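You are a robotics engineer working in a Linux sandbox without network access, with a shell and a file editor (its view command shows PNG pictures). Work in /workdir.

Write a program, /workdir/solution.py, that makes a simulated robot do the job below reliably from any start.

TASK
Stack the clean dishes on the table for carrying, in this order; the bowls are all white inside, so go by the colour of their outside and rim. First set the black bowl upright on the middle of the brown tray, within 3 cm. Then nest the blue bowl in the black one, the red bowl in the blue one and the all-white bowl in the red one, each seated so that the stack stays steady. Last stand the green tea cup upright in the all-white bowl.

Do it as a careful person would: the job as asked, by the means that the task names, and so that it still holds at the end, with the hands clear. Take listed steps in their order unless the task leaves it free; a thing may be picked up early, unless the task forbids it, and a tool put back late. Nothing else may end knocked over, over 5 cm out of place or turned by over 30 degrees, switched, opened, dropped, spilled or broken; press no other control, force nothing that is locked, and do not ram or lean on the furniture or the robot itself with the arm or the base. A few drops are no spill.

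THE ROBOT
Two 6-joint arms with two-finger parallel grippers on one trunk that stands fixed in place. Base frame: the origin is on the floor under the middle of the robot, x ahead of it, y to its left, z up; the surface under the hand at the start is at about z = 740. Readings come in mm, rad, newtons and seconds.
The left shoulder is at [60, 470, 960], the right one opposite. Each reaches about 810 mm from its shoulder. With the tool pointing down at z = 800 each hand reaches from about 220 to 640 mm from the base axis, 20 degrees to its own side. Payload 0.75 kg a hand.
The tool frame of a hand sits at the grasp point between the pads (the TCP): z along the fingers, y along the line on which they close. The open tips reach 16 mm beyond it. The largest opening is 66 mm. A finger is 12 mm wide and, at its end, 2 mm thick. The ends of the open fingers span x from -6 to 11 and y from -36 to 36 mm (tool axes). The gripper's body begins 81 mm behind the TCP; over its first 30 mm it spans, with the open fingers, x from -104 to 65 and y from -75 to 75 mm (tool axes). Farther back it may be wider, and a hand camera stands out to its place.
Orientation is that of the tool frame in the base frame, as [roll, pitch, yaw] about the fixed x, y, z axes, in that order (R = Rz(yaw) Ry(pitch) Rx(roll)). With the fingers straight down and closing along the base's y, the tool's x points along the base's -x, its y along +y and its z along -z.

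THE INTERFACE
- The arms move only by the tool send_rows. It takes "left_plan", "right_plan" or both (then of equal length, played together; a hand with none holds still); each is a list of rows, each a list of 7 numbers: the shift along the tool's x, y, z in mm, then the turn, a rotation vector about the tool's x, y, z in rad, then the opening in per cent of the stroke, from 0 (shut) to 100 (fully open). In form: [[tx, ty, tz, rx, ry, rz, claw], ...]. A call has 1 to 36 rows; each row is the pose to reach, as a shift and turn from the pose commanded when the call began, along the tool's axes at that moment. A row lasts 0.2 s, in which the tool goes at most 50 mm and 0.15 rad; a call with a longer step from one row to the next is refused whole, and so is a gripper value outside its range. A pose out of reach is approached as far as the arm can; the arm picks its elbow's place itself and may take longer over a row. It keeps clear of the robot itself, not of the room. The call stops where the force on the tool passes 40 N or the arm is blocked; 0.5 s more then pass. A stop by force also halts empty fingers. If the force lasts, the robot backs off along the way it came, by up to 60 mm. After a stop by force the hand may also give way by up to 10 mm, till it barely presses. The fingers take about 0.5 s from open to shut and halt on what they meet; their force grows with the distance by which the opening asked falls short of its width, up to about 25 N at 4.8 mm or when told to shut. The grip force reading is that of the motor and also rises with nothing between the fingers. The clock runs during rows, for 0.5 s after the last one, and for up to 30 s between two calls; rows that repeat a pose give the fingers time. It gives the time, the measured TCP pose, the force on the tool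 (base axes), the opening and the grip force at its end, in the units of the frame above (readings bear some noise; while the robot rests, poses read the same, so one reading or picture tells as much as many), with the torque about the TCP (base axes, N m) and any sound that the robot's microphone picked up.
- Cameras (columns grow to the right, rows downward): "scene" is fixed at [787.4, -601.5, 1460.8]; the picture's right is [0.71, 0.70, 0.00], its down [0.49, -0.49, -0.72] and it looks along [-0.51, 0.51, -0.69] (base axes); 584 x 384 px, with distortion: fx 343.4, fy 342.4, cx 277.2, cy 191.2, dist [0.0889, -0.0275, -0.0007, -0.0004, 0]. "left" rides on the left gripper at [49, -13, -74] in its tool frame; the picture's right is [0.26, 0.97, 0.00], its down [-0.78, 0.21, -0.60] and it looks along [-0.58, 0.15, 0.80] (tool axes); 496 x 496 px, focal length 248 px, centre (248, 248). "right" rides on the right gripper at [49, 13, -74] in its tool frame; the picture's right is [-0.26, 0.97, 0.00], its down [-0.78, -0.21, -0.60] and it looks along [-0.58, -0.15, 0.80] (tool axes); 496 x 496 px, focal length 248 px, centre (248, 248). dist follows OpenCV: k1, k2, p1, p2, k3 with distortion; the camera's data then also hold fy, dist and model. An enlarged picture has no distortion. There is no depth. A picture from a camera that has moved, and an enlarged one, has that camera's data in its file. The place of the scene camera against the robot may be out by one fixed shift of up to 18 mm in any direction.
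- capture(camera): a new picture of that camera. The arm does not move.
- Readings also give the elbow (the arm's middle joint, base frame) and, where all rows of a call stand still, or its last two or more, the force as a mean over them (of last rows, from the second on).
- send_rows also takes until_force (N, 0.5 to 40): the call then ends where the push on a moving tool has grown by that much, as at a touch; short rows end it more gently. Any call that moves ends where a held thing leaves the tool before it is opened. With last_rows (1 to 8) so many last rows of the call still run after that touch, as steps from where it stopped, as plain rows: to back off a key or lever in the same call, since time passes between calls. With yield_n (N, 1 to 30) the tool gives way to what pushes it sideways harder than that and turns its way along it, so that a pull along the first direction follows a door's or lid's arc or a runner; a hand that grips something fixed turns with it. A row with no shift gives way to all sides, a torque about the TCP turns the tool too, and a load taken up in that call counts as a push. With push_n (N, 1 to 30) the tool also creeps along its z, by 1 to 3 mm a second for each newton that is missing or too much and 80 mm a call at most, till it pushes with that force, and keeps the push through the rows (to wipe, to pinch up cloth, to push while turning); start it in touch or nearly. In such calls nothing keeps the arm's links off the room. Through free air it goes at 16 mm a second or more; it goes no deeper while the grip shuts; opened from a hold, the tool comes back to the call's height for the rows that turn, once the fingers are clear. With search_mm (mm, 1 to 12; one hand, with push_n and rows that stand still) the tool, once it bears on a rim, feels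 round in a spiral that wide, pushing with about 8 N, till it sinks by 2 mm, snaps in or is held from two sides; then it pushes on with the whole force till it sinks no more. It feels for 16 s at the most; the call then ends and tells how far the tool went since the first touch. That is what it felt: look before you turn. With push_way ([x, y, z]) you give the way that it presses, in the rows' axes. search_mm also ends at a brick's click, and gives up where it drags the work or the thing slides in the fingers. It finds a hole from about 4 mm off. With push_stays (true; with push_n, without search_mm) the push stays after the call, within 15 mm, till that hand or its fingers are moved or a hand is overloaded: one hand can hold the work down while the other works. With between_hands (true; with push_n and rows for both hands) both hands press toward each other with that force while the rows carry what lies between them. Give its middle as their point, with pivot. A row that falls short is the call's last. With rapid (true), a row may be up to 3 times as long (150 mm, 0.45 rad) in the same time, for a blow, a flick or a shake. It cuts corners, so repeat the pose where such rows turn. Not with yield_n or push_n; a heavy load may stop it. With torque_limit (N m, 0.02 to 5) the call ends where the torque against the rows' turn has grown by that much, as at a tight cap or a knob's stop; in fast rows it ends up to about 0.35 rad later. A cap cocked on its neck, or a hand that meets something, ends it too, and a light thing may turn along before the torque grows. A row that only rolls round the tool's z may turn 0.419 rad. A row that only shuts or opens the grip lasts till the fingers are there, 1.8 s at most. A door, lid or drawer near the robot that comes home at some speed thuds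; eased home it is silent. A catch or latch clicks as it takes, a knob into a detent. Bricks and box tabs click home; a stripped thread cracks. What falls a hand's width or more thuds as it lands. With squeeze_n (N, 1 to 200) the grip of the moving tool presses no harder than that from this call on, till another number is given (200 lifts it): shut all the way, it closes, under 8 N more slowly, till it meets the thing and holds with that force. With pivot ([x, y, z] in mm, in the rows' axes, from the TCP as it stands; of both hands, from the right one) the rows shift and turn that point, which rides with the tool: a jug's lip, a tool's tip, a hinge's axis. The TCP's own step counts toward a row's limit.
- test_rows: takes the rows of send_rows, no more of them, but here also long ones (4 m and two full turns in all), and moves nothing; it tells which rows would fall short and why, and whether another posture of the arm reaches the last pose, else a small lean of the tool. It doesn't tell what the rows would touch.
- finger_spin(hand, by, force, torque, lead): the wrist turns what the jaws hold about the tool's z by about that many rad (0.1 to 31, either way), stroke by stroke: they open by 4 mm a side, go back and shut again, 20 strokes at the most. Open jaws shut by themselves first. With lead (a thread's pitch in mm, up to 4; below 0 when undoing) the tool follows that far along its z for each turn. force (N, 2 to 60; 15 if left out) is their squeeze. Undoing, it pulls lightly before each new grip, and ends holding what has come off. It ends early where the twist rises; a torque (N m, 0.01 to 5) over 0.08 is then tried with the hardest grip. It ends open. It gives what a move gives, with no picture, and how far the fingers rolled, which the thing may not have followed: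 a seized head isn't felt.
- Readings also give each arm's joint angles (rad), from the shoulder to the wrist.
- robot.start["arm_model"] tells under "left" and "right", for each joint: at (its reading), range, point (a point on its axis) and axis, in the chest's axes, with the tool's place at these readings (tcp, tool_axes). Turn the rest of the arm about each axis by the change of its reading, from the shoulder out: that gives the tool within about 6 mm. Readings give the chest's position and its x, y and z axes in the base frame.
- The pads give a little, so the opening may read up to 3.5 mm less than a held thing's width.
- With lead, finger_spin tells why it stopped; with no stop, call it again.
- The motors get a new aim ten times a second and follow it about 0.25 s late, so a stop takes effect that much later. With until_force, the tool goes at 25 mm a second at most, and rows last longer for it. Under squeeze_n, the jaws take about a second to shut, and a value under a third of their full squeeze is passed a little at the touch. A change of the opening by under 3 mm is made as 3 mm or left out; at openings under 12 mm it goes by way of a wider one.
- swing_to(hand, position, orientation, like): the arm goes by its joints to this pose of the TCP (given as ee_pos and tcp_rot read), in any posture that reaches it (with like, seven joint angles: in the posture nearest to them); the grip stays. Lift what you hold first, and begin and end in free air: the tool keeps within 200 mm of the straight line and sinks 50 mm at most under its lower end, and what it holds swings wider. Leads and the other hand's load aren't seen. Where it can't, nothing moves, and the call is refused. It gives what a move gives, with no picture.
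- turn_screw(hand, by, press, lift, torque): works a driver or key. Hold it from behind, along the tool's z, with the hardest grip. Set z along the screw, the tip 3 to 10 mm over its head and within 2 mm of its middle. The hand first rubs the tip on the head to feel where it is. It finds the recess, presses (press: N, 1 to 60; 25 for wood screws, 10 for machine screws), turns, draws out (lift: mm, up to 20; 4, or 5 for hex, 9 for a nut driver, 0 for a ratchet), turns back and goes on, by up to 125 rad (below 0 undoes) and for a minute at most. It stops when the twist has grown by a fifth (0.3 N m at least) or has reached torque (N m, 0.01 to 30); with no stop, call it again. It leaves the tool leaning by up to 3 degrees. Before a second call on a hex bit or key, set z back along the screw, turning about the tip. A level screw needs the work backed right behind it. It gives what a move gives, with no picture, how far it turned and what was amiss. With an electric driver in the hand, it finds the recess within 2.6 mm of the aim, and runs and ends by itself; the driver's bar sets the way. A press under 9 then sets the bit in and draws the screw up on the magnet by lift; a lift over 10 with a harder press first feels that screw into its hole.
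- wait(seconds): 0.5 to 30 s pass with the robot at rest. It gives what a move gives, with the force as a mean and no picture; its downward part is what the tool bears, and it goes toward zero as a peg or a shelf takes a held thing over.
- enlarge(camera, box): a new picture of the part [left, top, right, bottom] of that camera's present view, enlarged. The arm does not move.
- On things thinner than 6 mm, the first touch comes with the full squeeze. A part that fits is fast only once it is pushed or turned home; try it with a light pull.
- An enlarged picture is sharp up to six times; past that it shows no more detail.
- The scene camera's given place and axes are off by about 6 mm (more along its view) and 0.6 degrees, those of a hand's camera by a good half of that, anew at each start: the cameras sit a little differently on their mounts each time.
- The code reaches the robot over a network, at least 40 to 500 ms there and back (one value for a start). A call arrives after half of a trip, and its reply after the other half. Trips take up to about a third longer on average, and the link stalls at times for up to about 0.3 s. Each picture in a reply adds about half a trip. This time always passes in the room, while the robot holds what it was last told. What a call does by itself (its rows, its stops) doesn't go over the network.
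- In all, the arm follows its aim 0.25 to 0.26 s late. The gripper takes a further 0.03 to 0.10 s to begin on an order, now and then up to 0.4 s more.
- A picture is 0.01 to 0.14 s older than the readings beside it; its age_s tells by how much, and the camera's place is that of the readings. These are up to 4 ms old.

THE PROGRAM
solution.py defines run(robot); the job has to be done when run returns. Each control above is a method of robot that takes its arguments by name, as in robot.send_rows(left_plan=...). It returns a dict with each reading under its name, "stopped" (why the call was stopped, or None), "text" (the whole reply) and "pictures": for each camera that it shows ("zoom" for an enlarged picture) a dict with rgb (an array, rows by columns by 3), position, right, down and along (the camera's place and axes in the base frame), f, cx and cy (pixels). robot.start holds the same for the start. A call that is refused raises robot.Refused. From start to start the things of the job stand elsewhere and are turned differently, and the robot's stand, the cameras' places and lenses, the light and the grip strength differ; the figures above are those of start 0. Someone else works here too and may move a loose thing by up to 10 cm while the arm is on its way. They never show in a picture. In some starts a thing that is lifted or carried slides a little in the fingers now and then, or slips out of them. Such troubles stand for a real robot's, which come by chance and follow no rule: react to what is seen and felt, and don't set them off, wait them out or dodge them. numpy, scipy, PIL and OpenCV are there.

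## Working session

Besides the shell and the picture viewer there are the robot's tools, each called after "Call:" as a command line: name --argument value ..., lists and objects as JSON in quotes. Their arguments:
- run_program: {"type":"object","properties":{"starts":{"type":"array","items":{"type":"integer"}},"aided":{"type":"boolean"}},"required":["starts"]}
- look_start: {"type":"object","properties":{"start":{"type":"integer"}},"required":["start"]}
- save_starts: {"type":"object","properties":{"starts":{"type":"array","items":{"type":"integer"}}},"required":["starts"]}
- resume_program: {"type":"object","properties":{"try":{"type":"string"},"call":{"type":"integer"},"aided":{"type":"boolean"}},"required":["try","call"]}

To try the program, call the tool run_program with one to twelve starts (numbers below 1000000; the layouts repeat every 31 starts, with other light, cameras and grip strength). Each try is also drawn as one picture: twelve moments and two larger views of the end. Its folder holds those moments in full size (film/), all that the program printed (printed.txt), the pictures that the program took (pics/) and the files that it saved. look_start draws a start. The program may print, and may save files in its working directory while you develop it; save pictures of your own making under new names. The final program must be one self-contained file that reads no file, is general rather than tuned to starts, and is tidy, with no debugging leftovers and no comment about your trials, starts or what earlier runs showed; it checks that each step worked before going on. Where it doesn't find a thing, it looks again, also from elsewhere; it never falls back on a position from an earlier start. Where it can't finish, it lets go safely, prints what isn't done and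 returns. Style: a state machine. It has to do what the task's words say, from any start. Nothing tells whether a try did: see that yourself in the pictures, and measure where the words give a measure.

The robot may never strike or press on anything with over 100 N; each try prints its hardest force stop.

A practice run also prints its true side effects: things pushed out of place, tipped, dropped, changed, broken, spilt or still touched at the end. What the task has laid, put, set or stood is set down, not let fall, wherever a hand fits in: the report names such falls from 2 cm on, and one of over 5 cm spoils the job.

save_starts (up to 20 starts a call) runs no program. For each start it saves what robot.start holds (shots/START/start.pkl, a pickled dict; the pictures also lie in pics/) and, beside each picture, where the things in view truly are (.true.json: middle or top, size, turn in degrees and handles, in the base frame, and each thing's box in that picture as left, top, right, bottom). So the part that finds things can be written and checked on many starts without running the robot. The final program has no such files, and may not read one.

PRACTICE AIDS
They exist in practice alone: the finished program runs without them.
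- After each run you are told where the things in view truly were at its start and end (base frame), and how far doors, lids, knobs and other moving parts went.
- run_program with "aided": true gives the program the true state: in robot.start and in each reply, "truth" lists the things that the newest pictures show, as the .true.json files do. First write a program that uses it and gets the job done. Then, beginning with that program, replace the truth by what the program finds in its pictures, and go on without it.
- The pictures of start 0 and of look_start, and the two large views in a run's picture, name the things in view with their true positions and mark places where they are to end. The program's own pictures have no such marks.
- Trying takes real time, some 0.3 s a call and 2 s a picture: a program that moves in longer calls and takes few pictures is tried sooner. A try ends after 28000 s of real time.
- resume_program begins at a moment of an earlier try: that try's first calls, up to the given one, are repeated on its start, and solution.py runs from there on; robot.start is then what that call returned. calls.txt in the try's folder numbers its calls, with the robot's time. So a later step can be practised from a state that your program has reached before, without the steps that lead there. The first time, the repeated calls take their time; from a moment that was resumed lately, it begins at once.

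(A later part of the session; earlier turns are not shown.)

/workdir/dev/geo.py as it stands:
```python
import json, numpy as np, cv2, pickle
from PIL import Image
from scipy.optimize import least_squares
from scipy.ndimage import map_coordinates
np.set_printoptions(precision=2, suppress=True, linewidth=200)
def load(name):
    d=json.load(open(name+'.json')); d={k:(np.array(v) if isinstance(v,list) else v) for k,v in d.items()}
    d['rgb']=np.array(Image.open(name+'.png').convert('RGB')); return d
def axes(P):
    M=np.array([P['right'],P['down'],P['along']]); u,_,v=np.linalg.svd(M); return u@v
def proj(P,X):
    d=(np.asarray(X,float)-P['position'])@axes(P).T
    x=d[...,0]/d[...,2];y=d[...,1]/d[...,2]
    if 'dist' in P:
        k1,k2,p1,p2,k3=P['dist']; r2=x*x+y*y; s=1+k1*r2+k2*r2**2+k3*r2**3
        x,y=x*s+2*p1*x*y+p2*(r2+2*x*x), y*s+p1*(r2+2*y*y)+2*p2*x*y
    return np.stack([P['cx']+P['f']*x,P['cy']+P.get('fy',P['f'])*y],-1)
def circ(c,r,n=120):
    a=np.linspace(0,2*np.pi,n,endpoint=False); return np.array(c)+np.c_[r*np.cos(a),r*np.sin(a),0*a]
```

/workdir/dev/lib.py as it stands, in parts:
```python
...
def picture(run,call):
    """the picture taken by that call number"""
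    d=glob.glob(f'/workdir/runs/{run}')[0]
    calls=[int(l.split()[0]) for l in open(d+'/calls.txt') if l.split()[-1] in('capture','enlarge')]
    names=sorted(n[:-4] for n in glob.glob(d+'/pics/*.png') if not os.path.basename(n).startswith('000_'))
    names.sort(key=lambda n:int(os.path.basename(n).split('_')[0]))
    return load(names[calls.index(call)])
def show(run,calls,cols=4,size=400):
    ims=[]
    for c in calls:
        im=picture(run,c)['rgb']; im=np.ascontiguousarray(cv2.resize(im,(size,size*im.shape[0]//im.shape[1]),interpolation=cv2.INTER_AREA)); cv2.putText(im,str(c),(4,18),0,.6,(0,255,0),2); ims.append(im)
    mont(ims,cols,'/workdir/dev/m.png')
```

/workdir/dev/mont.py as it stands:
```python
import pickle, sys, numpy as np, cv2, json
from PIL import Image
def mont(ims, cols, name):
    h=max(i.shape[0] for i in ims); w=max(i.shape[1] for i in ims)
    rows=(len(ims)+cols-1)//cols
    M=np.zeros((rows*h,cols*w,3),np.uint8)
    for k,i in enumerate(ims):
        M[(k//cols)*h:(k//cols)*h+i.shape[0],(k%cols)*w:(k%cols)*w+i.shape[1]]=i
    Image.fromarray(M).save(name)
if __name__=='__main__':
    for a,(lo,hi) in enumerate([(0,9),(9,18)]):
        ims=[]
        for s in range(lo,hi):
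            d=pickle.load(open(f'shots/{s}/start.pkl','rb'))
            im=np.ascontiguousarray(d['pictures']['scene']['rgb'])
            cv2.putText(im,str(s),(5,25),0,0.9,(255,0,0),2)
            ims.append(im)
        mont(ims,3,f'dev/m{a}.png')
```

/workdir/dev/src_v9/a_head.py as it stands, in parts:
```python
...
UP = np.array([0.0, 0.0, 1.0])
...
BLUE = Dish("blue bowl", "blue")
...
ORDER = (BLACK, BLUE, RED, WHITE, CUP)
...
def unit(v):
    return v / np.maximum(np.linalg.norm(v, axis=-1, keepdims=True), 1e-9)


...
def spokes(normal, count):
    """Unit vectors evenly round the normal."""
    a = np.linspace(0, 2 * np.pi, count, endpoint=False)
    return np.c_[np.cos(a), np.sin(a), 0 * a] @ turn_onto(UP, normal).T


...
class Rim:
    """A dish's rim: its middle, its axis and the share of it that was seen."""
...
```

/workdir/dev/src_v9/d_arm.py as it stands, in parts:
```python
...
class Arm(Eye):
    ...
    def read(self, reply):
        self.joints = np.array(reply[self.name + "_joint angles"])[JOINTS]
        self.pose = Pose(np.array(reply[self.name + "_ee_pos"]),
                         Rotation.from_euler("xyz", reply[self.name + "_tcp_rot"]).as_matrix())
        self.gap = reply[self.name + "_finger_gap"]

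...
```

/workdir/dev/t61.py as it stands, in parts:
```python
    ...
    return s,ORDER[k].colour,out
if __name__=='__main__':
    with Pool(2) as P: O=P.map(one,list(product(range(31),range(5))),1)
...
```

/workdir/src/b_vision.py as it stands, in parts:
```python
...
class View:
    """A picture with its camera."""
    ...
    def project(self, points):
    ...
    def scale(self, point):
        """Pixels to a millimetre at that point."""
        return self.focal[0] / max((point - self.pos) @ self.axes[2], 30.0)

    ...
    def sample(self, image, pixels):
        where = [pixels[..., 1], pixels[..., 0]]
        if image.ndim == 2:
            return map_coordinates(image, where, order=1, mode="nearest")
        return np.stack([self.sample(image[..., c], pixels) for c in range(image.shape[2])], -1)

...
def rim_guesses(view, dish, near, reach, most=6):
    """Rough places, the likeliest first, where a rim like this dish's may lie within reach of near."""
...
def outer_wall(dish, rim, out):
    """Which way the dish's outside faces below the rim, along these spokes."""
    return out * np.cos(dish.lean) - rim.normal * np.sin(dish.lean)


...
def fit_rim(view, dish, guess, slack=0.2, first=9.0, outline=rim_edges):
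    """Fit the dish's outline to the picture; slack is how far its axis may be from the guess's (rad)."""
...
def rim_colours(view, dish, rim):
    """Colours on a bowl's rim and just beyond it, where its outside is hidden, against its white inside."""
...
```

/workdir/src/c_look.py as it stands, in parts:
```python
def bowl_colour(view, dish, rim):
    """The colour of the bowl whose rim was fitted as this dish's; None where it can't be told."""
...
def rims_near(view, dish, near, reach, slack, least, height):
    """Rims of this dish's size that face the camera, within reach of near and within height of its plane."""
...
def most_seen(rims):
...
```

View /workdir/runs/047_start82/film.png

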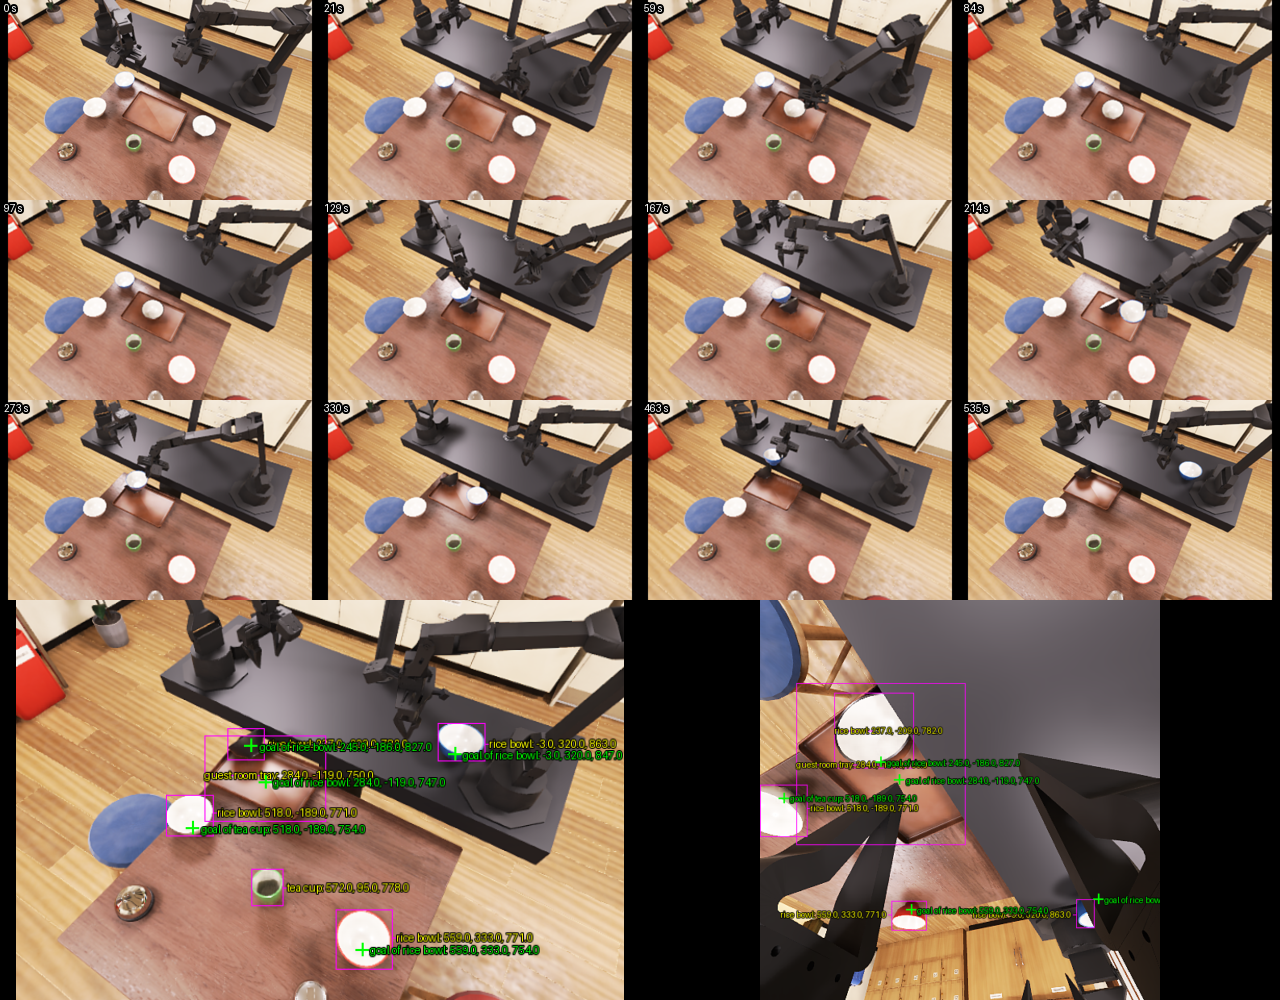

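```bash
cd /workdir; cat dev/mishap2.py; cat dev/trace.py | head -120; python -c "
exec(open('dev/lib.py').read())
show('047_start82',[89,91,109,110,121,122,123,124],4,400)"
```

```text
def HOOK(job,log):
    """practice: let one dish (by start) fall near the end of its carry or halfway"""
    rng=np.random.default_rng(); aim=job.aim; carry=job.carry; done=set()
    victims={ORDER[i] for i in rng.choice(5,2,replace=False,p=[.1,.2,.2,.2,.3])}
    glide=Arm.glide
    def c2():
        if job.dish in victims and job.dish not in done:
            done.add(job.dish); share=rng.uniform(.3,1.0)
            def g(a,poses,opening=None,free=True):
                Arm.glide=glide; n=max(int(len(poses)*share),1); send=a.send
                def s2(commands,opening):
                    a.send=send
                    P=[a.forward(a.command)[0]]+[a.forward(c)[0] for c in commands]
                    if len(commands)>34: send(commands[:-20],opening); commands=commands[-20:]; P=P[-21:]
                    st=P[0].inverse(); rows=[[*(st@p).pos,*turn_vector((st@p).rot),0] for p in P[1:]]
                    for r in rows[-5:]: r[6]=22
                    try: rep=a.robot.send_rows(**{a.name+'_plan':np.round(rows,5).tolist()})
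                    except job.robot.Refused: send(commands,opening); a.set_fingers(15)
                    else: a.read(rep); a.command=np.array(commands[-1]) if not rep['stopped'] else a.slack_command()
                a.send=s2; glide(a,poses[:n],free=False); a.set_fingers(0)
                log('   MISHAP',job.dish.colour,share,job.in_hand().centre); print('MISHAP',job.dish.colour,round(share,2))
                raise Stopped('practice mishap')
            Arm.glide=g
        return carry()
    job.carry=c2


np.set_printoptions(precision=1, suppress=True, linewidth=200)
def HOOK(job,log): pass
RESUME=None
def run(robot):
    import time, sys
    L=open('trace.txt','w'); FL=open('forces.txt','w'); last={'n':0,'t':0,'truth':None}
    def log(*a): print(*a,file=L,flush=True)
    def deg(a): return round(float(np.degrees(a)),1)
    def brief(t): return f"{np.array(t['centre']).astype(int)}t{t['tilt']}y{t['yaw']:.0f}"
    class Tap:
        start=robot.start if RESUME is None else __import__('pickle').load(open(f'/workdir/shots/{RESUME[0]}/start.pkl','rb')); Refused=robot.Refused
        def __getattr__(s,n):
            def f(**k):
                last['n']+=1; r=getattr(robot,n)(**k); last['t']=r.get('t',last['t'])
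                if r.get('truth'): last['truth']=r['truth']
                if r.get('stopped'): log('   !! stopped',last['n'],r['stopped'],'|',r['text'][:0].replace('\n',' / '))
                for key in r:
                    if 'sound' in key and r[key]: log('   !! sound',r[key])
                if n=='send_rows': last['F']={h:np.array(r[h+'_force']) for h in('left','right')}
                if n=='send_rows':
                    h=list(k)[0][:-5]; print(last['n'],h,*r[h+'_force'],*np.array(r[h+'_joint angles'])[JOINTS],r[h+'_finger_gap'],len(k[h+'_plan']),file=FL,flush=True)
                return r
            return f
    def true(p):
        if not last['truth']: return ''
        T=[t for t in last['truth'] if t['name'] in('rice bowl','tea cup') and apart(np.array(t['centre']),p)<80]
        return 'TRUE '+' '.join(brief(t) for t in sorted(T,key=lambda t:-t['centre'][2])[:2])
    g=globals()
    def traced(fr,view,dish,near,reach,*a,**k):
        r=fr(view,dish,near,reach,*a,**k); who=sys._getframe(2).f_code.co_name
        if who=='find_dishes' and r is None: return r
        x=''
        if r is not None and who in('straddle','clasp'): x='togo %s'%(job.arm.pose.inverse()@job.plan.take.pose(dish,r)).pos
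        if r is not None and who=='feel_dish': h=r.through(job.arm.pose.inverse()); x='gap %.1f bite %.1f %s %s'%(job.arm.gap,float((h.centre-TIP)@h.normal),h.centre,h.normal*57.3)
        if r is not None and who in('sight','check'): a_,s_,t_=r.offset_from(job.goal); x='above %.1f aside %s tilt %.1f F %s'%(a_,s_[:2],deg(t_),last['F'][job.arm.name])
        log('   #%d %s %s'%(last['n'],who,dish.colour),'NONE' if r is None else '%s d%s n%.1f s%.2f'%(r.centre.round(),(r.centre-near.centre).round(),deg(angle_between(r.normal,UP)),r.seen),x,true((r or near).centre))
        return r
    for nm in('find_rim','follow_rim'): g[nm]=lambda *a,_f=g[nm],**k:traced(_f,*a,**k)
    lr=g['lying_rims']
    def lying(view,dish,point,reach):
        t0=time.time(); R=lr(view,dish,point,reach); log('   #%d lying %s at %s'%(last['n'],dish.colour,point.round()),['%s n%s s%.2f'%(r.centre.round(),(r.normal*100).round(),r.seen) for r in R],'%.1fs'%(time.time()-t0),true(R[0].centre if R else point)); return R
    g['lying_rims']=lying
    LG=open('lags.txt','w'); fo=Arm.follow
    def follow(a,way,opening=None,free=True):
        b=a.joints.copy(); fo(a,way,opening,free)
        print(last['n'],a.mirror,int(free),int(a.holds),*np.round(np.r_[b,way[-1],a.joints,a.command,way[-1]-way[max(len(way)-5,0)]],4),file=LG,flush=True)
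    Arm.follow=follow
    job=Job(Tap())
    if RESUME:
        s_,n_,shift,top,count=(*RESUME,4)[:5]; last['n']=n_
        for a in job.arms: a.read(robot.start); a.command=a.slack_command()
        T=__import__('json').load(open(f'/workdir/shots/{s_}/pics/000_scene.true.json'))['things']; T=[t for t in T if 'tray' not in t['name']]
        job.homes={d:np.array(t['centre']) for d,t in zip(ORDER,T)}; job.scene.shift=shift*UP; job.loose[CUP]=Rim(job.homes[CUP],UP)
        job.stack=[Rim(np.array(top)-k*17*UP,UP) for k in range(count)[::-1]]
    HOOK(job,log); log('offsets',[a.camera_offset for a in job.arms])
    sb=job.setback
    def setback(reason,then,weight=1): log('   SETBACK',reason); print('setback @%d %s: %s'%(last['n'],job.dish.colour,reason[:150])); return sb(reason,then,weight)
    job.setback=setback
    def wrap(name):
        f=getattr(job,name)
        def w():
            log('%s #%d t%.0f'%(name.upper(),last['n'],last['t'])); r=f()
            if name=='choose' and job.plan: p=job.plan; log('   ',job.dish.colour,p.arm.name,'az %.0f/%.0f f%d p%.2f c%.1f'%(deg(p.take.azimuth),deg(p.leave.azimuth),p.take.facing,p.take.pitch,p.cost),'tray',job.tray.centre,'cans',[c.top for c in job.cans],'shift',job.scene.shift)
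            if name in('set_down','pinch'): log('   F',last['F'][job.arm.name],'gap',job.arm.gap,'z',job.arm.pose.pos[2])
            return r
        setattr(job,name,w)
    for name in 'reconsider clasp lay_down step_aside survey search choose watch reach straddle pinch lift carry aim lower set_down release check recover lay_aside let_go finish report'.split(): wrap(name)
    job.run()
    if last['truth']: log('END',[t['name'][-4:]+brief(t) for t in last['truth']])Traceback (most recent call last):
  File "<string>", line 3, in <module>
    show('047_start82',[89,91,109,110,121,122,123,124],4,400)
    ~~~~^^^^^^^^^^^^^^^^^^^^^^^^^^^^^^^^^^^^^^^^^^^^^^^^^^^^^
  File "<string>", line 24, in show
  File "<string>", line 20, in picture
ValueError: 123 is not in list
```

```bash
cd /workdir; awk '$1>=225' runs/047_start82/forces.txt | cut -c1-140; echo; awk '$1>=255{print $1,$2,"| before",$5,$6,$7,$8,$9,$10,"| aim",$11,$12,$13,$14,$15,$16,"| got",$17,$18,$19,$20,$21,$22}' runs/047_start82/lags.txt
```

```text
225 left -0.5 1.8 -12.3 1.342 0.3 0.894 -0.047 1.632 1.648 4.1 7
226 left 1.1 -4.4 -6.0 1.342 0.227 0.89 -0.047 1.703 1.644 4.1 8
227 right -0.6 -11.3 -7.7 1.389 -0.309 2.053 0.002 1.393 0.007 66.1 11
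229 left 1.8 3.8 23.6 1.325 0.298 1.871 -0.045 0.611 1.688 5.0 36
230 left -0.1 20.7 3.8 1.309 0.525 1.559 -0.044 0.749 1.681 4.0 14
232 left 12.6 -23.1 5.1 1.306 0.478 1.656 -0.037 0.66 1.689 5.6 15
233 right 5.2 7.7 7.7 0.6 -0.965 2.351 0.251 1.389 -0.405 66.1 11
236 right 6.2 -3.6 7.7 -0.817 -1.227 2.52 0.611 2.018 -1.592 66.1 10
239 right -11.2 1.1 -5.3 -0.295 -0.639 2.368 0.56 1.618 -1.874 66.1 10
242 right 0.8 -2.2 -8.1 0.78 -0.651 2.096 0.154 1.497 -0.183 66.1 13
245 left -0.2 -0.2 3.3 1.45 0.923 0.705 -0.096 1.337 1.799 4.9 28
246 left -0.3 1.4 -5.0 1.454 0.796 0.634 -0.094 1.478 1.74 3.4 7
247 left 2.0 -14.2 -3.1 1.459 0.747 0.651 -0.096 1.52 1.738 3.4 7
248 left 2.5 -23.2 1.5 1.466 0.693 0.642 -0.101 1.58 1.738 3.4 8
249 left -0.8 7.0 -11.3 1.466 0.644 0.618 -0.101 1.648 1.73 3.4 7
250 left -0.5 4.6 -12.8 1.473 0.56 0.665 -0.105 1.688 1.726 3.4 7
251 left 0.2 6.7 -12.8 1.473 0.515 0.637 -0.101 1.763 1.717 3.4 8
252 left -0.4 7.6 -14.2 1.484 0.447 0.637 -0.11 1.827 1.716 3.4 7
253 left 0.8 2.2 -13.1 1.494 0.375 0.654 -0.176 1.888 1.717 3.4 8
254 left 0.2 -0.4 -10.5 1.499 0.271 0.709 -0.178 1.939 1.707 3.4 8
255 right -1.3 -12.0 -5.0 1.386 -0.295 2.054 0.01 1.396 -0.002 66.1 10
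257 left -4.6 7.6 31.7 1.428 0.208 1.988 -0.082 0.698 1.936 4.7 36
258 left 4.8 -16.7 4.3 1.421 0.218 1.953 -0.079 0.71 1.925 3.8 20
259 left 0.0 0.9 -11.1 1.435 0.155 1.841 -0.051 0.871 1.89 3.4 7
261 left 8.0 7.5 35.8 1.47 0.194 2.016 -0.106 0.688 1.967 4.9 34
263 left -5.9 -14.8 5.6 2.255 -0.567 2.738 -0.204 0.927 2.854 7.9 18
264 right 6.1 8.0 5.7 0.719 -0.63 2.087 0.143 1.58 -0.192 66.1 10
267 left 13.5 2.8 3.3 2.464 -0.522 2.717 -0.178 0.955 3.063 9.5 36
268 left -9.3 -9.2 4.8 2.45 -0.562 2.719 -0.169 0.974 3.026 7.4 7
272 right -2.0 -12.7 -4.2 1.375 -0.295 2.044 0.003 1.391 -0.007 66.1 11
273 left -4.8 -10.3 3.0 2.477 -0.565 2.723 -0.168 0.983 3.054 7.4 36
274 left -4.8 -9.4 3.7 2.477 -0.567 2.723 -0.168 0.983 3.054 7.2 30
276 left 8.3 15.2 15.0 2.464 -0.501 2.693 -0.148 0.969 3.065 8.3 36
277 left -13.8 -6.9 6.2 2.299 -0.634 2.747 0.04 0.887 2.77 9.4 15
278 left -4.6 -2.8 2.9 2.595 -0.173 2.505 0.077 0.789 3.058 0.0 36
279 left -1.3 0.2 -8.7 1.243 -0.23 1.969 0.051 1.484 -0.185 66.1 25

255 -1 | before 0.785 -0.651 2.091 0.148 1.499 -0.18 | aim 1.3813 -0.294 2.0479 0.0001 1.3885 -0.001 | got 1.386 -0.295 2.054 0.01 1.396 -0.002
259 1 | before 1.421 0.218 1.953 -0.079 0.71 1.925 | aim 1.421 0.1657 1.9114 -0.0715 0.8036 1.9147 | got 1.435 0.155 1.841 -0.051 0.871 1.89
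261 1 | before 1.435 0.155 1.841 -0.051 0.871 1.89 | aim 1.3311 0.796 0.9545 0.0099 1.062 1.6396 | got 1.47 0.194 2.016 -0.106 0.688 1.967
263 1 | before 1.47 0.194 2.016 -0.106 0.688 1.967 | aim 1.292 -0.1672 2.4316 -0.0395 0.6233 1.7444 | got 2.255 -0.567 2.738 -0.204 0.927 2.854
264 -1 | before 1.388 -0.293 2.047 0.009 1.396 -0.002 | aim 0.8019 -0.6423 2.092 0.145 1.4876 -0.182 | got 0.719 -0.63 2.087 0.143 1.58 -0.192
268 1 | before 2.258 -0.569 2.74 -0.204 0.929 2.859 | aim 1.3072 0.7971 0.9289 0.0869 1.2324 1.5899 | got 2.45 -0.562 2.719 -0.169 0.974 3.026
272 -1 | before 0.717 -0.632 2.091 0.143 1.583 -0.192 | aim 1.3813 -0.294 2.0479 0.0001 1.3885 -0.001 | got 1.375 -0.295 2.044 0.003 1.391 -0.007
274 1 | before 2.447 -0.567 2.723 -0.168 0.974 3.021 | aim 0.2922 0.1701 2.1739 0.0984 1.015 -0.0433 | got 2.477 -0.567 2.723 -0.168 0.983 3.054
277 1 | before 2.477 -0.567 2.723 -0.168 0.983 3.054 | aim 0.2608 -0.076 2.3256 0.2487 1.0597 0.6048 | got 2.299 -0.634 2.747 0.04 0.887 2.77
279 1 | before 2.595 -0.173 2.505 0.077 0.789 3.058 | aim 1.381 -0.2955 2.0493 0.0002 1.3886 -0.0008 | got 1.243 -0.23 1.969 0.051 1.484 -0.185
```

```bash
cd /workdir; for r in 03[5-9] 04; do :; done; grep -c "stack_fault" runs/04*/trace.txt | awk -F: '{s+=$2} END{print s}'; grep "stack_fault.*NONE" runs/03[5-9]*/trace.txt runs/04*/trace.txt | cut -c1-170
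```

```text
265
runs/037_start187/trace.txt:   #194 stack_fault blue NONE  TRUE [ 348 -127  816]t7y-143 [ 348 -125  797]t7y31
runs/037_start187/trace.txt:   #234 stack_fault black NONE  TRUE [ 350 -125  796]t6y41 [ 350 -127  775]t0y104
runs/037_start187/trace.txt:   #450 stack_fault white NONE  TRUE [ 361 -122  846]t1y24 [ 362 -123  828]t1y155
runs/037_start187/trace.txt:   #525 stack_fault white NONE  TRUE [ 363 -122  846]t1y0 [ 362 -123  828]t1y155
runs/037_start187/trace.txt:   #595 stack_fault white NONE  TRUE [ 362 -121  846]t1y-111 [ 362 -122  828]t1y154
runs/037_start187/trace.txt:   #626 stack_fault red NONE  TRUE [ 364 -121  828]t1y153 [ 364 -122  806]t0y-9
runs/037_start187/trace.txt:   #699 stack_fault red NONE  TRUE [ 359 -123  827]t17y90 [ 362 -130  801]t0y-30
runs/038_start218/trace.txt:   #88 stack_fault black NONE  TRUE [ 369 -164  782]t52y78
runs/038_start219/trace.txt:   #82 stack_fault black NONE  TRUE [320 -28 782]t46y-73
runs/038_start223/trace.txt:   #97 stack_fault blue NONE  TRUE [323  92 793]t0y79 [323  92 775]t0y-35
runs/038_start225/trace.txt:   #288 stack_fault red NONE  TRUE [366 169 839]t1y24 [366 170 817]t1y3
runs/047_start113/trace.txt:   #105 stack_fault black NONE  TRUE [371  70 782]t52y145
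runs/047_start113/trace.txt:   #247 stack_fault blue NONE  TRUE [377  88 789]t2y114 [376  88 775]t0y-30
runs/047_start82/trace.txt:   #89 stack_fault black NONE  TRUE [358  52 782]t52y-23
runs/047_start82/trace.txt:   #174 stack_fault black NONE  TRUE [ 265 -144  782]t52y-29
runs/047_start86/trace.txt:   #81 stack_fault black NONE  TRUE [345  55 812]t42y150 [347  69 775]t0y-65
runs/047_start87/trace.txt:   #176 stack_fault blue NONE  TRUE [307 -35 788]t0y107 [307 -35 775]t0y107
runs/047_start92/trace.txt:   #261 stack_fault white NONE  TRUE [296 -51 841]t0y-83 [297 -52 823]t0y-141
runs/047_start92/trace.txt:   #292 stack_fault red NONE  TRUE [297 -52 823]t0y-141 [297 -52 809]t0y147
runs/047_start92/trace.txt:   #328 stack_fault blue NONE  TRUE [292 -49 809]t1y157 [291 -49 788]t0y24
runs/047_start92/trace.txt:   #370 stack_fault black NONE  TRUE [298 -44 788]t0y24 [298 -44 775]t0y168
```

```bash
cd /workdir; cat > dev/gap.py <<'E'
import numpy as np, glob
rows=[]
for f in sorted(glob.glob('runs/04[0-7]*/lags.txt')):
    for l in open(f):
        v=np.array(l.split(),float)
        if len(v)<34: continue
        aim,got,cmd=v[10:16],v[16:22],v[22:28]
        rows.append((np.abs(cmd-got).max(),np.abs(aim-got).max(),f,int(v[0])))
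rows.sort(reverse=True)
print(len(rows))
for r in rows[:25]: print(r)
print(np.percentile([r[0] for r in rows],[50,90,99,99.9]))
E
python dev/gap.py; grep -n -B12 -A3 "#247 stack_fault" runs/047_start113/trace.txt | cut -c1-170; grep -n -B12 -A3 "#176 stack_fault" runs/047_start87/trace.txt | cut -c1-170;  grep -n -B12 -A3 "#97 stack_fault" runs/038_start223/trace.txt | cut -c1-170
```

```text
3903
(np.float64(49.3741), np.float64(4.4641), 'runs/043_start21/lags.txt', 393)
(np.float64(48.952799999999996), np.float64(1.1291), 'runs/043_start21/lags.txt', 377)
(np.float64(48.9382), np.float64(0.7209), 'runs/043_start21/lags.txt', 397)
(np.float64(48.1615), np.float64(1.55), 'runs/043_start21/lags.txt', 362)
(np.float64(48.072199999999995), np.float64(1.334), 'runs/043_start21/lags.txt', 380)
(np.float64(48.0715), np.float64(0.8666999999999998), 'runs/043_start21/lags.txt', 407)
(np.float64(47.939499999999995), np.float64(1.6681000000000001), 'runs/043_start21/lags.txt', 364)
(np.float64(47.8534), np.float64(1.3649), 'runs/043_start21/lags.txt', 353)
(np.float64(47.3144), np.float64(1.7878), 'runs/043_start21/lags.txt', 351)
(np.float64(46.225899999999996), np.float64(1.29), 'runs/043_start21/lags.txt', 342)
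(np.float64(44.9358), np.float64(1.7433), 'runs/043_start21/lags.txt', 339)
(np.float64(43.229200000000006), np.float64(1.346), 'runs/043_start21/lags.txt', 331)
(np.float64(41.899800000000006), np.float64(3.053), 'runs/043_start21/lags.txt', 445)
(np.float64(41.8831), np.float64(2.245), 'runs/043_start21/lags.txt', 327)
(np.float64(41.6311), np.float64(0.7617), 'runs/043_start21/lags.txt', 451)
(np.float64(41.398), np.float64(3.06), 'runs/043_start21/lags.txt', 440)
(np.float64(40.9102), np.float64(3.061), 'runs/043_start21/lags.txt', 435)
(np.float64(40.4174), np.float64(3.056), 'runs/043_start21/lags.txt', 430)
(np.float64(39.913599999999995), np.float64(3.06), 'runs/043_start21/lags.txt', 425)
(np.float64(39.6382), np.float64(1.927), 'runs/043_start21/lags.txt', 318)
(np.float64(39.388799999999996), np.float64(3.058), 'runs/043_start21/lags.txt', 420)
(np.float64(38.861000000000004), np.float64(2.8472), 'runs/043_start21/lags.txt', 416)
(np.float64(37.7749), np.float64(3.065), 'runs/043_start21/lags.txt', 410)
(np.float64(37.711099999999995), np.float64(1.4738), 'runs/043_start21/lags.txt', 309)
(np.float64(37.2151), np.float64(0.11099999999999999), 'runs/043_start21/lags.txt', 408)
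[1.95000000e-02 3.49000000e-02 2.00295340e+01 4.80809514e+01]
201-   #226 carried_rim blue [368.  82. 855.] d[ 1. -0.  0.] n4.2 s0.76  TRUE [374  87 819]t0y114 [372  86 775]t0y-29
202-   #228 carried_rim blue [368.  80. 843.] d[ 0. -1.  0.] n4.5 s0.81  TRUE [375  86 806]t0y113 [372  86 775]t0y-29
203-SET_DOWN #228 t340
204-   #235 carried_rim blue [371.  82. 831.] d[-0.  0. -0.] n3.1 s0.82  TRUE [379  89 795]t2y114 [377  88 775]t0y-30
205-   F [ 6.  10.8 -0.8] gap 3.1 z 827.5
206-RELEASE #235 t347
207-CHECK #239 t359
208-   #240 check blue [369.  80. 825.] d[ 4.  2. -1.] n2.7 s0.87 above -1.2 aside [3.8 1.8] tilt 2.0 F [ 4.  13.7  2.6] TRUE [377  88 789]t2y114 [376  88 775]t0y-30
209-SURVEY #240 t359
210-   #243 find_dishes white [ 504. -199.  799.] d[ -7.   9. -17.] n0.5 s0.86  TRUE [ 518 -189  771]t0y92
211-   #244 find_dishes red [550. 321. 800.] d[ -6.  24. -15.] n0.5 s0.78  TRUE [559 333 771]t0y147
212-   #245 find_dishes green [561.  83. 815.] d[ -8.  22. -15.] n0.5 s0.90  TRUE [572  95 778]t0y-88
213:   #247 stack_fault blue NONE  TRUE [377  88 789]t2y114 [376  88 775]t0y-30
214-CHOOSE #247 t363
215-    red left az 193/127 f1 p0.00 c0.3 tray [358.7  77.3 760. ] cans [array([712., 288., 862.])] shift [  0.    0.  -18.1]
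216-WATCH #247 t363
157-   #156 carried_rim blue [301. -32. 836.] d[ 0. -0. -2.] n0.1 s0.88  TRUE [303 -41 815]t1y107 [305 -36 775]t0y110
158-   #158 carried_rim blue [305. -29. 823.] d[ 0. -0.  0.] n1.1 s0.86  TRUE [307 -38 802]t0y107 [305 -36 775]t0y110
159-SET_DOWN #158 t317
160-   #163 carried_rim blue [305. -28. 816.] d[-0.  0. -0.] n1.4 s0.85  TRUE [307 -37 794]t0y107 [307 -35 775]t0y107
161-   F [ 4.7  6.4 -3. ] gap 3.9 z 820.5
162-RELEASE #163 t325
163-CHECK #167 t339
164-   #168 check blue [305. -26. 810.] d[ 1.  2. -3.] n1.3 s0.90 above -2.6 aside [1.2 2.1] tilt 0.2 F [ 2.2 12.4  1.3] TRUE [307 -35 788]t0y107 [307 -35 775]t0y107
165-SURVEY #168 t339
166-   #171 find_dishes red [544. 187. 801.] d[-12.  -1. -15.] n0.2 s0.95  TRUE [530 189 771]t0y-116
167-   #173 find_dishes white [ 515. -212.  798.] d[-14. -12. -17.] n0.4 s0.92  TRUE [ 499 -210  771]t0y81
168-   #174 find_dishes green [ 668. -107.  813.] d[ -9. -10. -17.] n0.1 s0.90  TRUE [ 654 -105  778]t0y114
169:   #176 stack_fault blue NONE  TRUE [307 -35 788]t0y107 [307 -35 775]t0y107
170-CHOOSE #176 t344
171-    red left az 120/118 f1 p0.00 c0.1 tray [312.4 -41.9 760. ] cans [] shift [0.  0.  3.1]
172-WATCH #176 t344
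77-   #76 carried_rim blue [327.  81. 846.] d[-2. -4. -7.] n2.7 s0.85  TRUE [321  85 808]t1y79 [323  91 775]t0y-36
78-   #78 carried_rim blue [328.  87. 844.] d[-1.  0.  0.] n1.7 s0.85  TRUE [322  92 805]t0y79 [323  91 775]t0y-36
79-SET_DOWN #78 t105
80-   #84 carried_rim blue [329.  87. 832.] d[-2.  1. -1.] n1.8 s0.88  TRUE [324  92 794]t0y79 [323  92 775]t0y-35
81-   F [-5.3 -8.5 -2.7] gap 4.9 z 831.2
82-RELEASE #84 t112
83-CHECK #88 t124
84-   #89 check blue [328.  87. 832.] d[-1.  1.  2.] n1.8 s0.92 above 1.6 aside [-0.6  1.2] tilt 0.4 F [ 3.8 11.9  2.2] TRUE [323  92 793]t0y79 [323  92 775]t0y-35
85-SURVEY #89 t124
86-   #93 find_dishes red [572. 291. 799.] d[-13.  20. -16.] n0.5 s0.82  TRUE [565 275 771]t0y155
87-   #94 find_dishes white [511.  -8. 801.] d[-13.  10. -15.] n0.6 s0.92  TRUE [506 -26 771]t0y-65
88-   #95 find_dishes green [588. 151. 813.] d[-13.  18. -16.] n0.2 s0.97  TRUE [583 132 778]t0y153
89:   #97 stack_fault blue NONE  TRUE [323  92 793]t0y79 [323  92 775]t0y-35
90-CHOOSE #97 t127
91-    red left az 191/127 f1 p0.00 c0.4 tray [323.  117.5 760. ] cans [array([720., 312., 862.])] shift [ 0.   0.  -2.3]
92-WATCH #97 t127
```

```bash
cd /workdir; sed -i "s#runs/04\[0-7\]\*#runs/04[067]*#; s#rows.append((np.abs(cmd-got).max(),np.abs(aim-got).max(),#rows.append((round(float(np.abs(cmd-got).max()),3),round(float(np.abs(aim-got).max()),3),#" dev/gap.py; python dev/gap.py
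cat > dev/t82.py <<'E'
exec(open('dev/lib.py').read())
ims=[]
for run,call,c,sh in (('047_start113',247,[369,80,823],-18.1),('047_start87',176,[315,-45,815],3.1),('038_start223',97,[330,110,822],-2.3)):
    p=picture(run,call); v=View(p,sh*UP); near=Rim(np.array(c,float),UP)
    im=np.ascontiguousarray(v.rgb.clip(0,255).astype(np.uint8))
    for r in rims_near(v,BLUE,near,110,0.2,0.55,40):
        col=rim_colours(v,BLUE,r)
        print(run,r.centre,r.seen,bowl_colour(v,BLUE,r),np.median(col[0],0),np.percentile(np.abs(col[0]-col[1]).max(1),40))
    ims.append(cv2.resize(im,(584,384)))
mont(ims,2,'dev/m.png')
E
python dev/t82.py
```

```text
3751
(3.187, 3.097, 'runs/047_start82/lags.txt', 274)
(2.255, 2.165, 'runs/047_start82/lags.txt', 277)
(1.886, 1.79, 'runs/047_start82/lags.txt', 268)
(1.2, 1.11, 'runs/047_start82/lags.txt', 263)
(1.081, 1.062, 'runs/047_start82/lags.txt', 261)
(0.674, 0.672, 'runs/047_start82/lags.txt', 230)
(0.377, 0.379, 'runs/047_start82/lags.txt', 232)
(0.114, 0.127, 'runs/047_start82/lags.txt', 236)
(0.094, 0.184, 'runs/047_start82/lags.txt', 279)
(0.094, 0.055, 'runs/047_start82/lags.txt', 254)
(0.08, 0.064, 'runs/047_start82/lags.txt', 253)
(0.07, 0.011, 'runs/047_start82/lags.txt', 252)
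(0.069, 0.07, 'runs/047_start82/lags.txt', 259)
(0.067, 0.025, 'runs/047_start91/lags.txt', 235)
(0.064, 0.022, 'runs/047_start91/lags.txt', 237)
(0.06, 0.017, 'runs/047_start91/lags.txt', 266)
(0.059, 0.046, 'runs/047_start82/lags.txt', 250)
(0.059, 0.027, 'runs/047_start82/lags.txt', 251)
(0.057, 0.01, 'runs/047_start85/lags.txt', 287)
(0.057, 0.008, 'runs/047_start91/lags.txt', 230)
(0.056, 0.02, 'runs/047_start91/lags.txt', 257)
(0.053, 0.015, 'runs/047_start91/lags.txt', 268)
(0.052, 0.035, 'runs/047_start91/lags.txt', 327)
(0.052, 0.024, 'runs/047_start82/lags.txt', 249)
(0.052, 0.012, 'runs/040_start250/lags.txt', 198)
[0.019   0.033   0.048   1.11075]
047_start113 [370.43  70.38 828.56] 0.5694444444444444 black [0.55 0.33 0.34] 0.22770809
047_start113 [370.35  70.61 828.36] 0.5833333333333334 black [0.55 0.34 0.33] 0.23302224
047_start87 [328.86 -34.35 823.11] 0.5694444444444444 black [0.52 0.51 0.61] 0.34146017
038_start223 [341.87 100.89 834.51] 0.6805555555555556 None [0.8  0.71 0.57] 0.13727272
038_start223 [342.51 100.39 835.08] 0.6458333333333334 None [0.8  0.71 0.57] 0.1356861
```

View /workdir/dev/m.png

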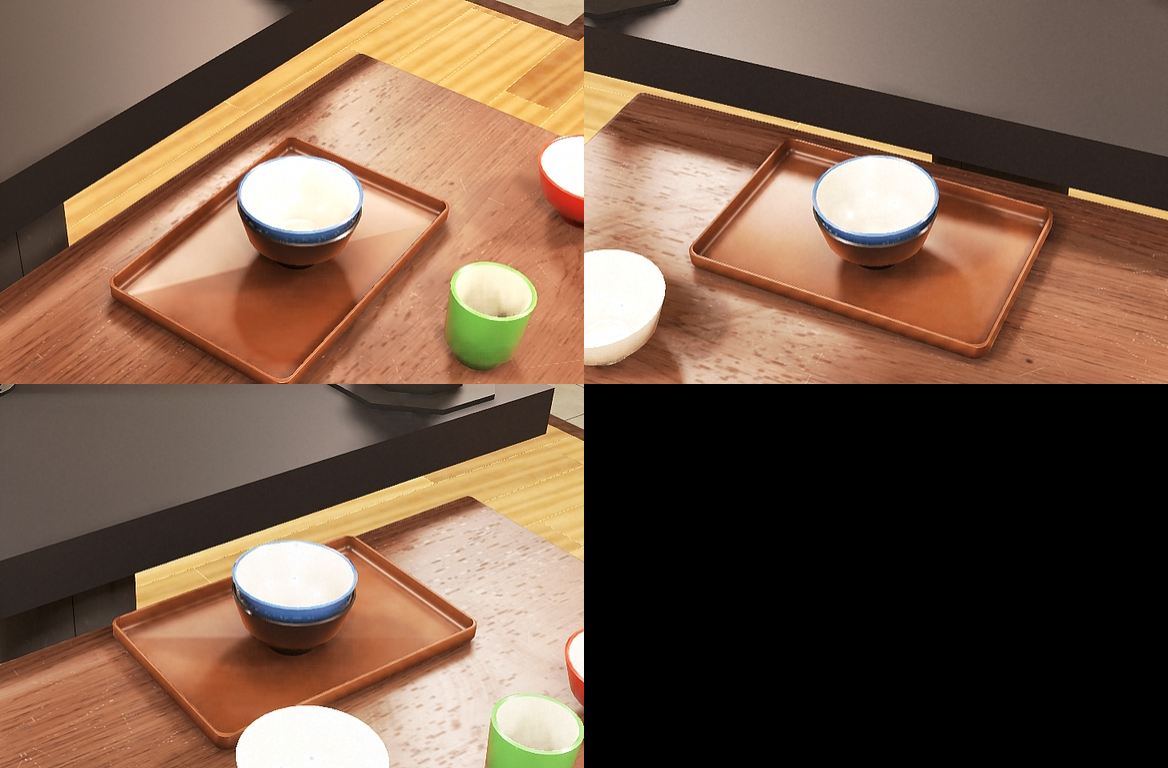

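```bash
cd /workdir; cat > dev/t82.py <<'E'
exec(open('dev/lib.py').read())
ims=[]
for run,call,c,sh in (('047_start113',247,[369,80,823],-18.1),('047_start87',176,[315,-45,815],3.1),('038_start223',97,[330,110,822],-2.3)):
    p=picture(run,call); v=View(p,sh*UP); near=Rim(np.array(c,float),UP); print(v.size, v.white)
    R=list(rims_near(v,BLUE,near,110,0.2,0.55,40))
    for g in [near]+rim_guesses(v,BLUE,near,110,4):
        r=fit_rim(v,BLUE,g); print('  guess',g.centre,'->',r and (r.centre,round(r.seen,2),round(r.tilt,2),bowl_colour(v,BLUE,r)))
    c0=v.project(R[0].centre); h=int(90*v.scale(R[0].centre)); x0,y0=int(c0[0]-h),int(c0[1]-h*.7); K=4
    for im in (v.rgb,np.repeat(v.pale[...,None],3,2)):
        im=cv2.resize(im.clip(0,255).astype(np.uint8)[y0:y0+int(1.4*h),x0:x0+2*h],None,fx=K,fy=K,interpolation=cv2.INTER_NEAREST)
        for q in v.project(R[0].centre+BLUE.edge*spokes(R[0].normal,72)): cv2.circle(im,tuple(int(x) for x in (q-[x0,y0]+.5)*K),2,(0,255,0),-1)
        ims.append(cv2.resize(im,(600,420)))
mont(ims,2,'dev/m.png')
E
python dev/t82.py
```

```text
[584 385] 255.0
  guess [369.  80. 823.] -> (array([370.43,  70.38, 828.56]), 0.57, 0.05, 'black')
  guess [369.    74.59 823.  ] -> (array([370.38,  70.49, 828.49]), 0.58, 0.05, 'black')
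  guess [268.37 340.89 701.15] -> (array([290.22, 306.5 , 728.45]), 0.19, 0.04, 'white')
[584 385] 252.0
  guess [315. -45. 815.] -> (array([328.89, -34.31, 823.12]), 0.52, 0.04, 'black')
  guess [320.41 -36.88 815.  ] -> (array([328.86, -34.35, 823.11]), 0.57, 0.04, 'black')
  guess [ 226.89 -171.5   675.87] -> (array([400.7 , -95.1 , 813.09]), 0.21, 0.89, None)
[584 385] 252.0
  guess [330. 110. 822.] -> (array([342.18, 100.6 , 834.84]), 0.67, 0.02, None)
  guess [363.08  84.62 852.29] -> (array([342.51, 100.39, 835.08]), 0.65, 0.02, None)
```

View /workdir/dev/m.png

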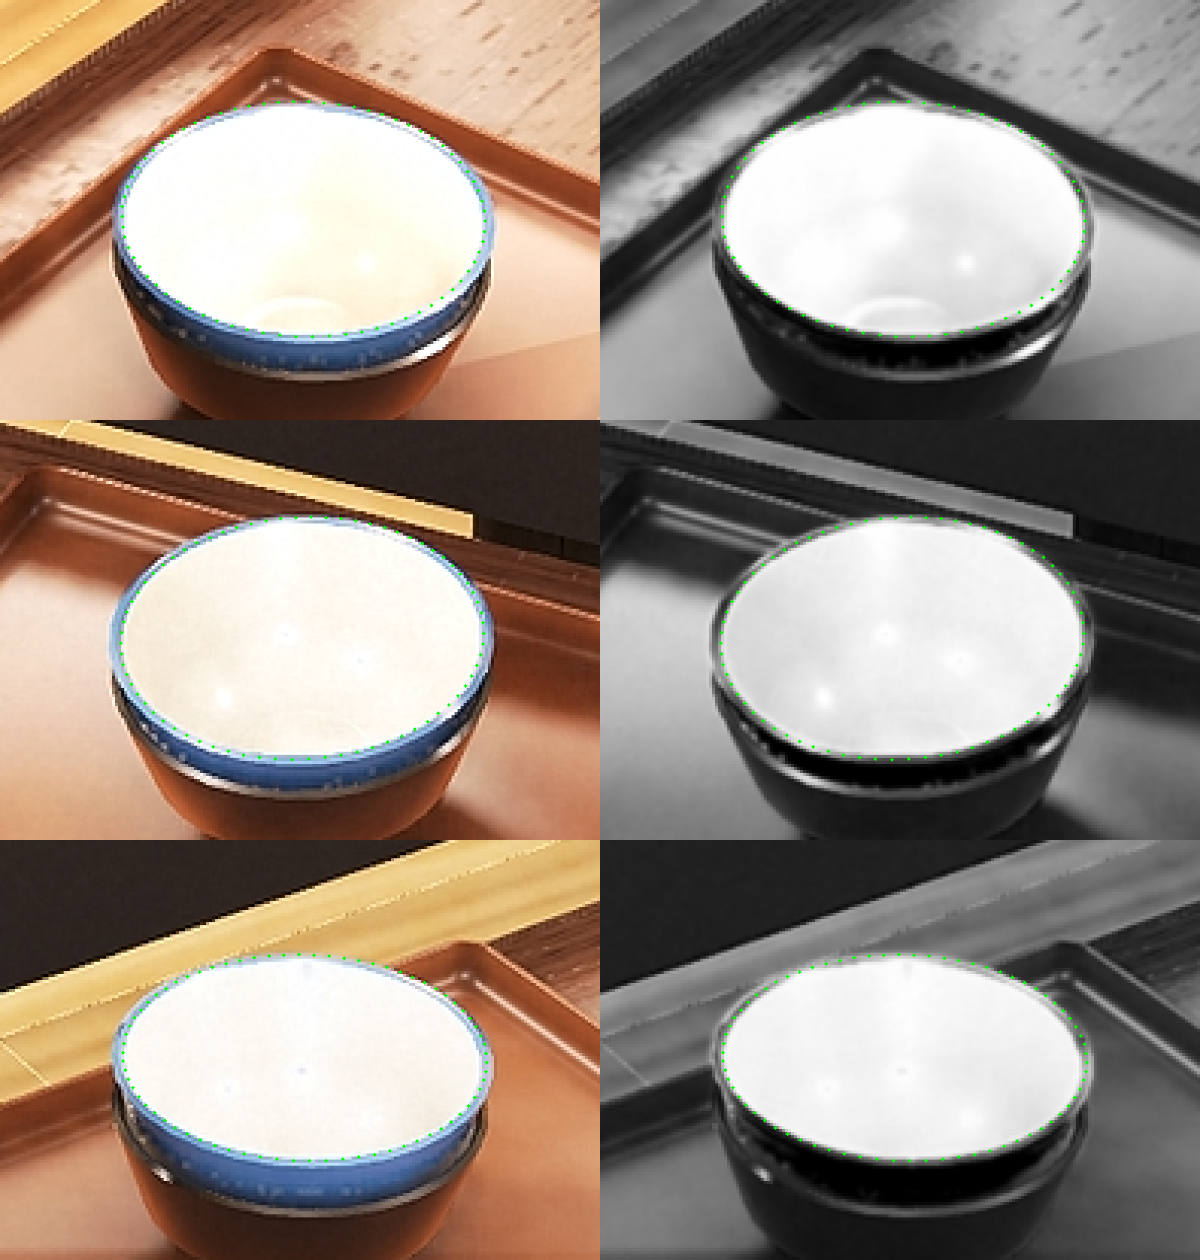

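```bash
cd /workdir; ls dev | tr '\n' ' '; ls runs | wc -l; du -sh runs; ls runs | cut -d_ -f1 | sort | uniq -c | tr '\n' ' '
```

```text
appr.npy body.pkl build.sh clean_v8.py colours.pkl cs0.pkl cs1.pkl exp1.py fing.py fric.py gap.py geo.py h1.py kin.py lagrows.npy lib.py lint.py m.png m0.png m1.png m2.png mishap.py mishap2.py mont.py old_side.py prof.py reg.py reg_A.npy reg_B.npy reg_old.npy res.py samples.pkl src_v1 src_v2 src_v3 src_v4 src_v5 src_v6 src_v7 src_v8 src_v9 sub.py t1.py t10.py t11.py t12.py t13.py t14.py t15.py t16.py t17.py t18.py t19.py t2.py t20.py t21.py t22.py t23.py t24.py t25.py t26.py t27.py t28.py t29.py t3.py t30.py t31.py t32.py t33.py t34.py t35.py t36.py t37.py t38.py t39.py t4.py t40.py t41.py t42.py t43.py t44.py t45.py t46.py t47.py t48.py t49.py t5.py t50.py t51.py t52.py t53.py t54.py t55.py t56.py t57.py t58.py t59.py t6.py t60.py t61.py t62.py t63.py t64.py t65.py t7.py t8.py t82.py t9.py trace.py trays.pkl ts.npy 199
9.8G	runs
      1 002       1 003       2 004      12 005       1 006       1 007       1 008       1 009       1 010       4 011       4 012       8 013       4 014       4 018       8 019      12 020       1 022       1 023       1 024      12 025       8 026       1 028      12 029       8 030       1 032       1 033      12 034       1 036       1 037      12 038      12 039      12 040      11 041       1 043       1 044       1 045      12 046      12 047 
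```

```bash
cd /workdir; cat > dev/t83.py <<'E'
exec(open('dev/lib.py').read())
import re, multiprocessing as mp
D={d.colour:d for d in ORDER}
def one(d):
    out=[]
    calls=[int(l.split()[0]) for l in open(d+'/calls.txt') if l.split()[-1] in('capture','enlarge')]
    names=[n[:-4] for n in glob.glob(d+'/pics/*.png') if not os.path.basename(n).startswith('000_')]
    names.sort(key=lambda n:int(os.path.basename(n).split('_')[0]))
    seen=set()
    for l in open(d+'/trace.txt'):
        m=re.match(r'\s+#(\d+) (find_dishes|stack_fault|find_stack|check) (\w+) \[([^\]]*)\] d.* n([\d.]+) s',l)
        if not m or m[3]=='green' or float(m[5])>8: continue
        c=np.array(m[4].split(),float); key=(m[2],m[3],tuple((c/15).round()))
        if key in seen: continue
        seen.add(key)
        try: v=View(load(names[calls.index(int(m[1]))]))
        except Exception as e: continue
        dish=D[m[3]]; r=most_seen(rims_near(v,dish,Rim(c,UP),30,0.2,0.5,40))
        if r is None: continue
        o=spokes(r.normal,72)
        facing=np.sum(outer_wall(dish,r,o)*unit(v.pos-r.centre-dish.edge*o),axis=1)
        S={k:v.sample(v.rgb,v.project(r.centre+(dish.edge+k)*o)) for k in(-4,1.8,4,6.5)}
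        out.append(dict(run=d,call=int(m[1]),who=m[2],col=m[3],facing=facing,S=S,white=v.white,seen=r.seen,got=bowl_colour(v,dish,r)))
    return out
if __name__=='__main__':
    ds=[d for d in sorted(glob.glob('runs/0[234]*')) if os.path.exists(d+'/trace.txt') and d[5:8] in('025','026','029','030','034','038','039','040','046','047')]
    with mp.Pool(2) as p: R=sum(p.map(one,ds),[])
    pickle.dump(R,open('dev/col2.pkl','wb')); print(len(R))
E
time OMP_NUM_THREADS=1 python dev/t83.py
```

```text
2133
real	3m53.853s
user	6m3.249s
sys	0m2.717s
```

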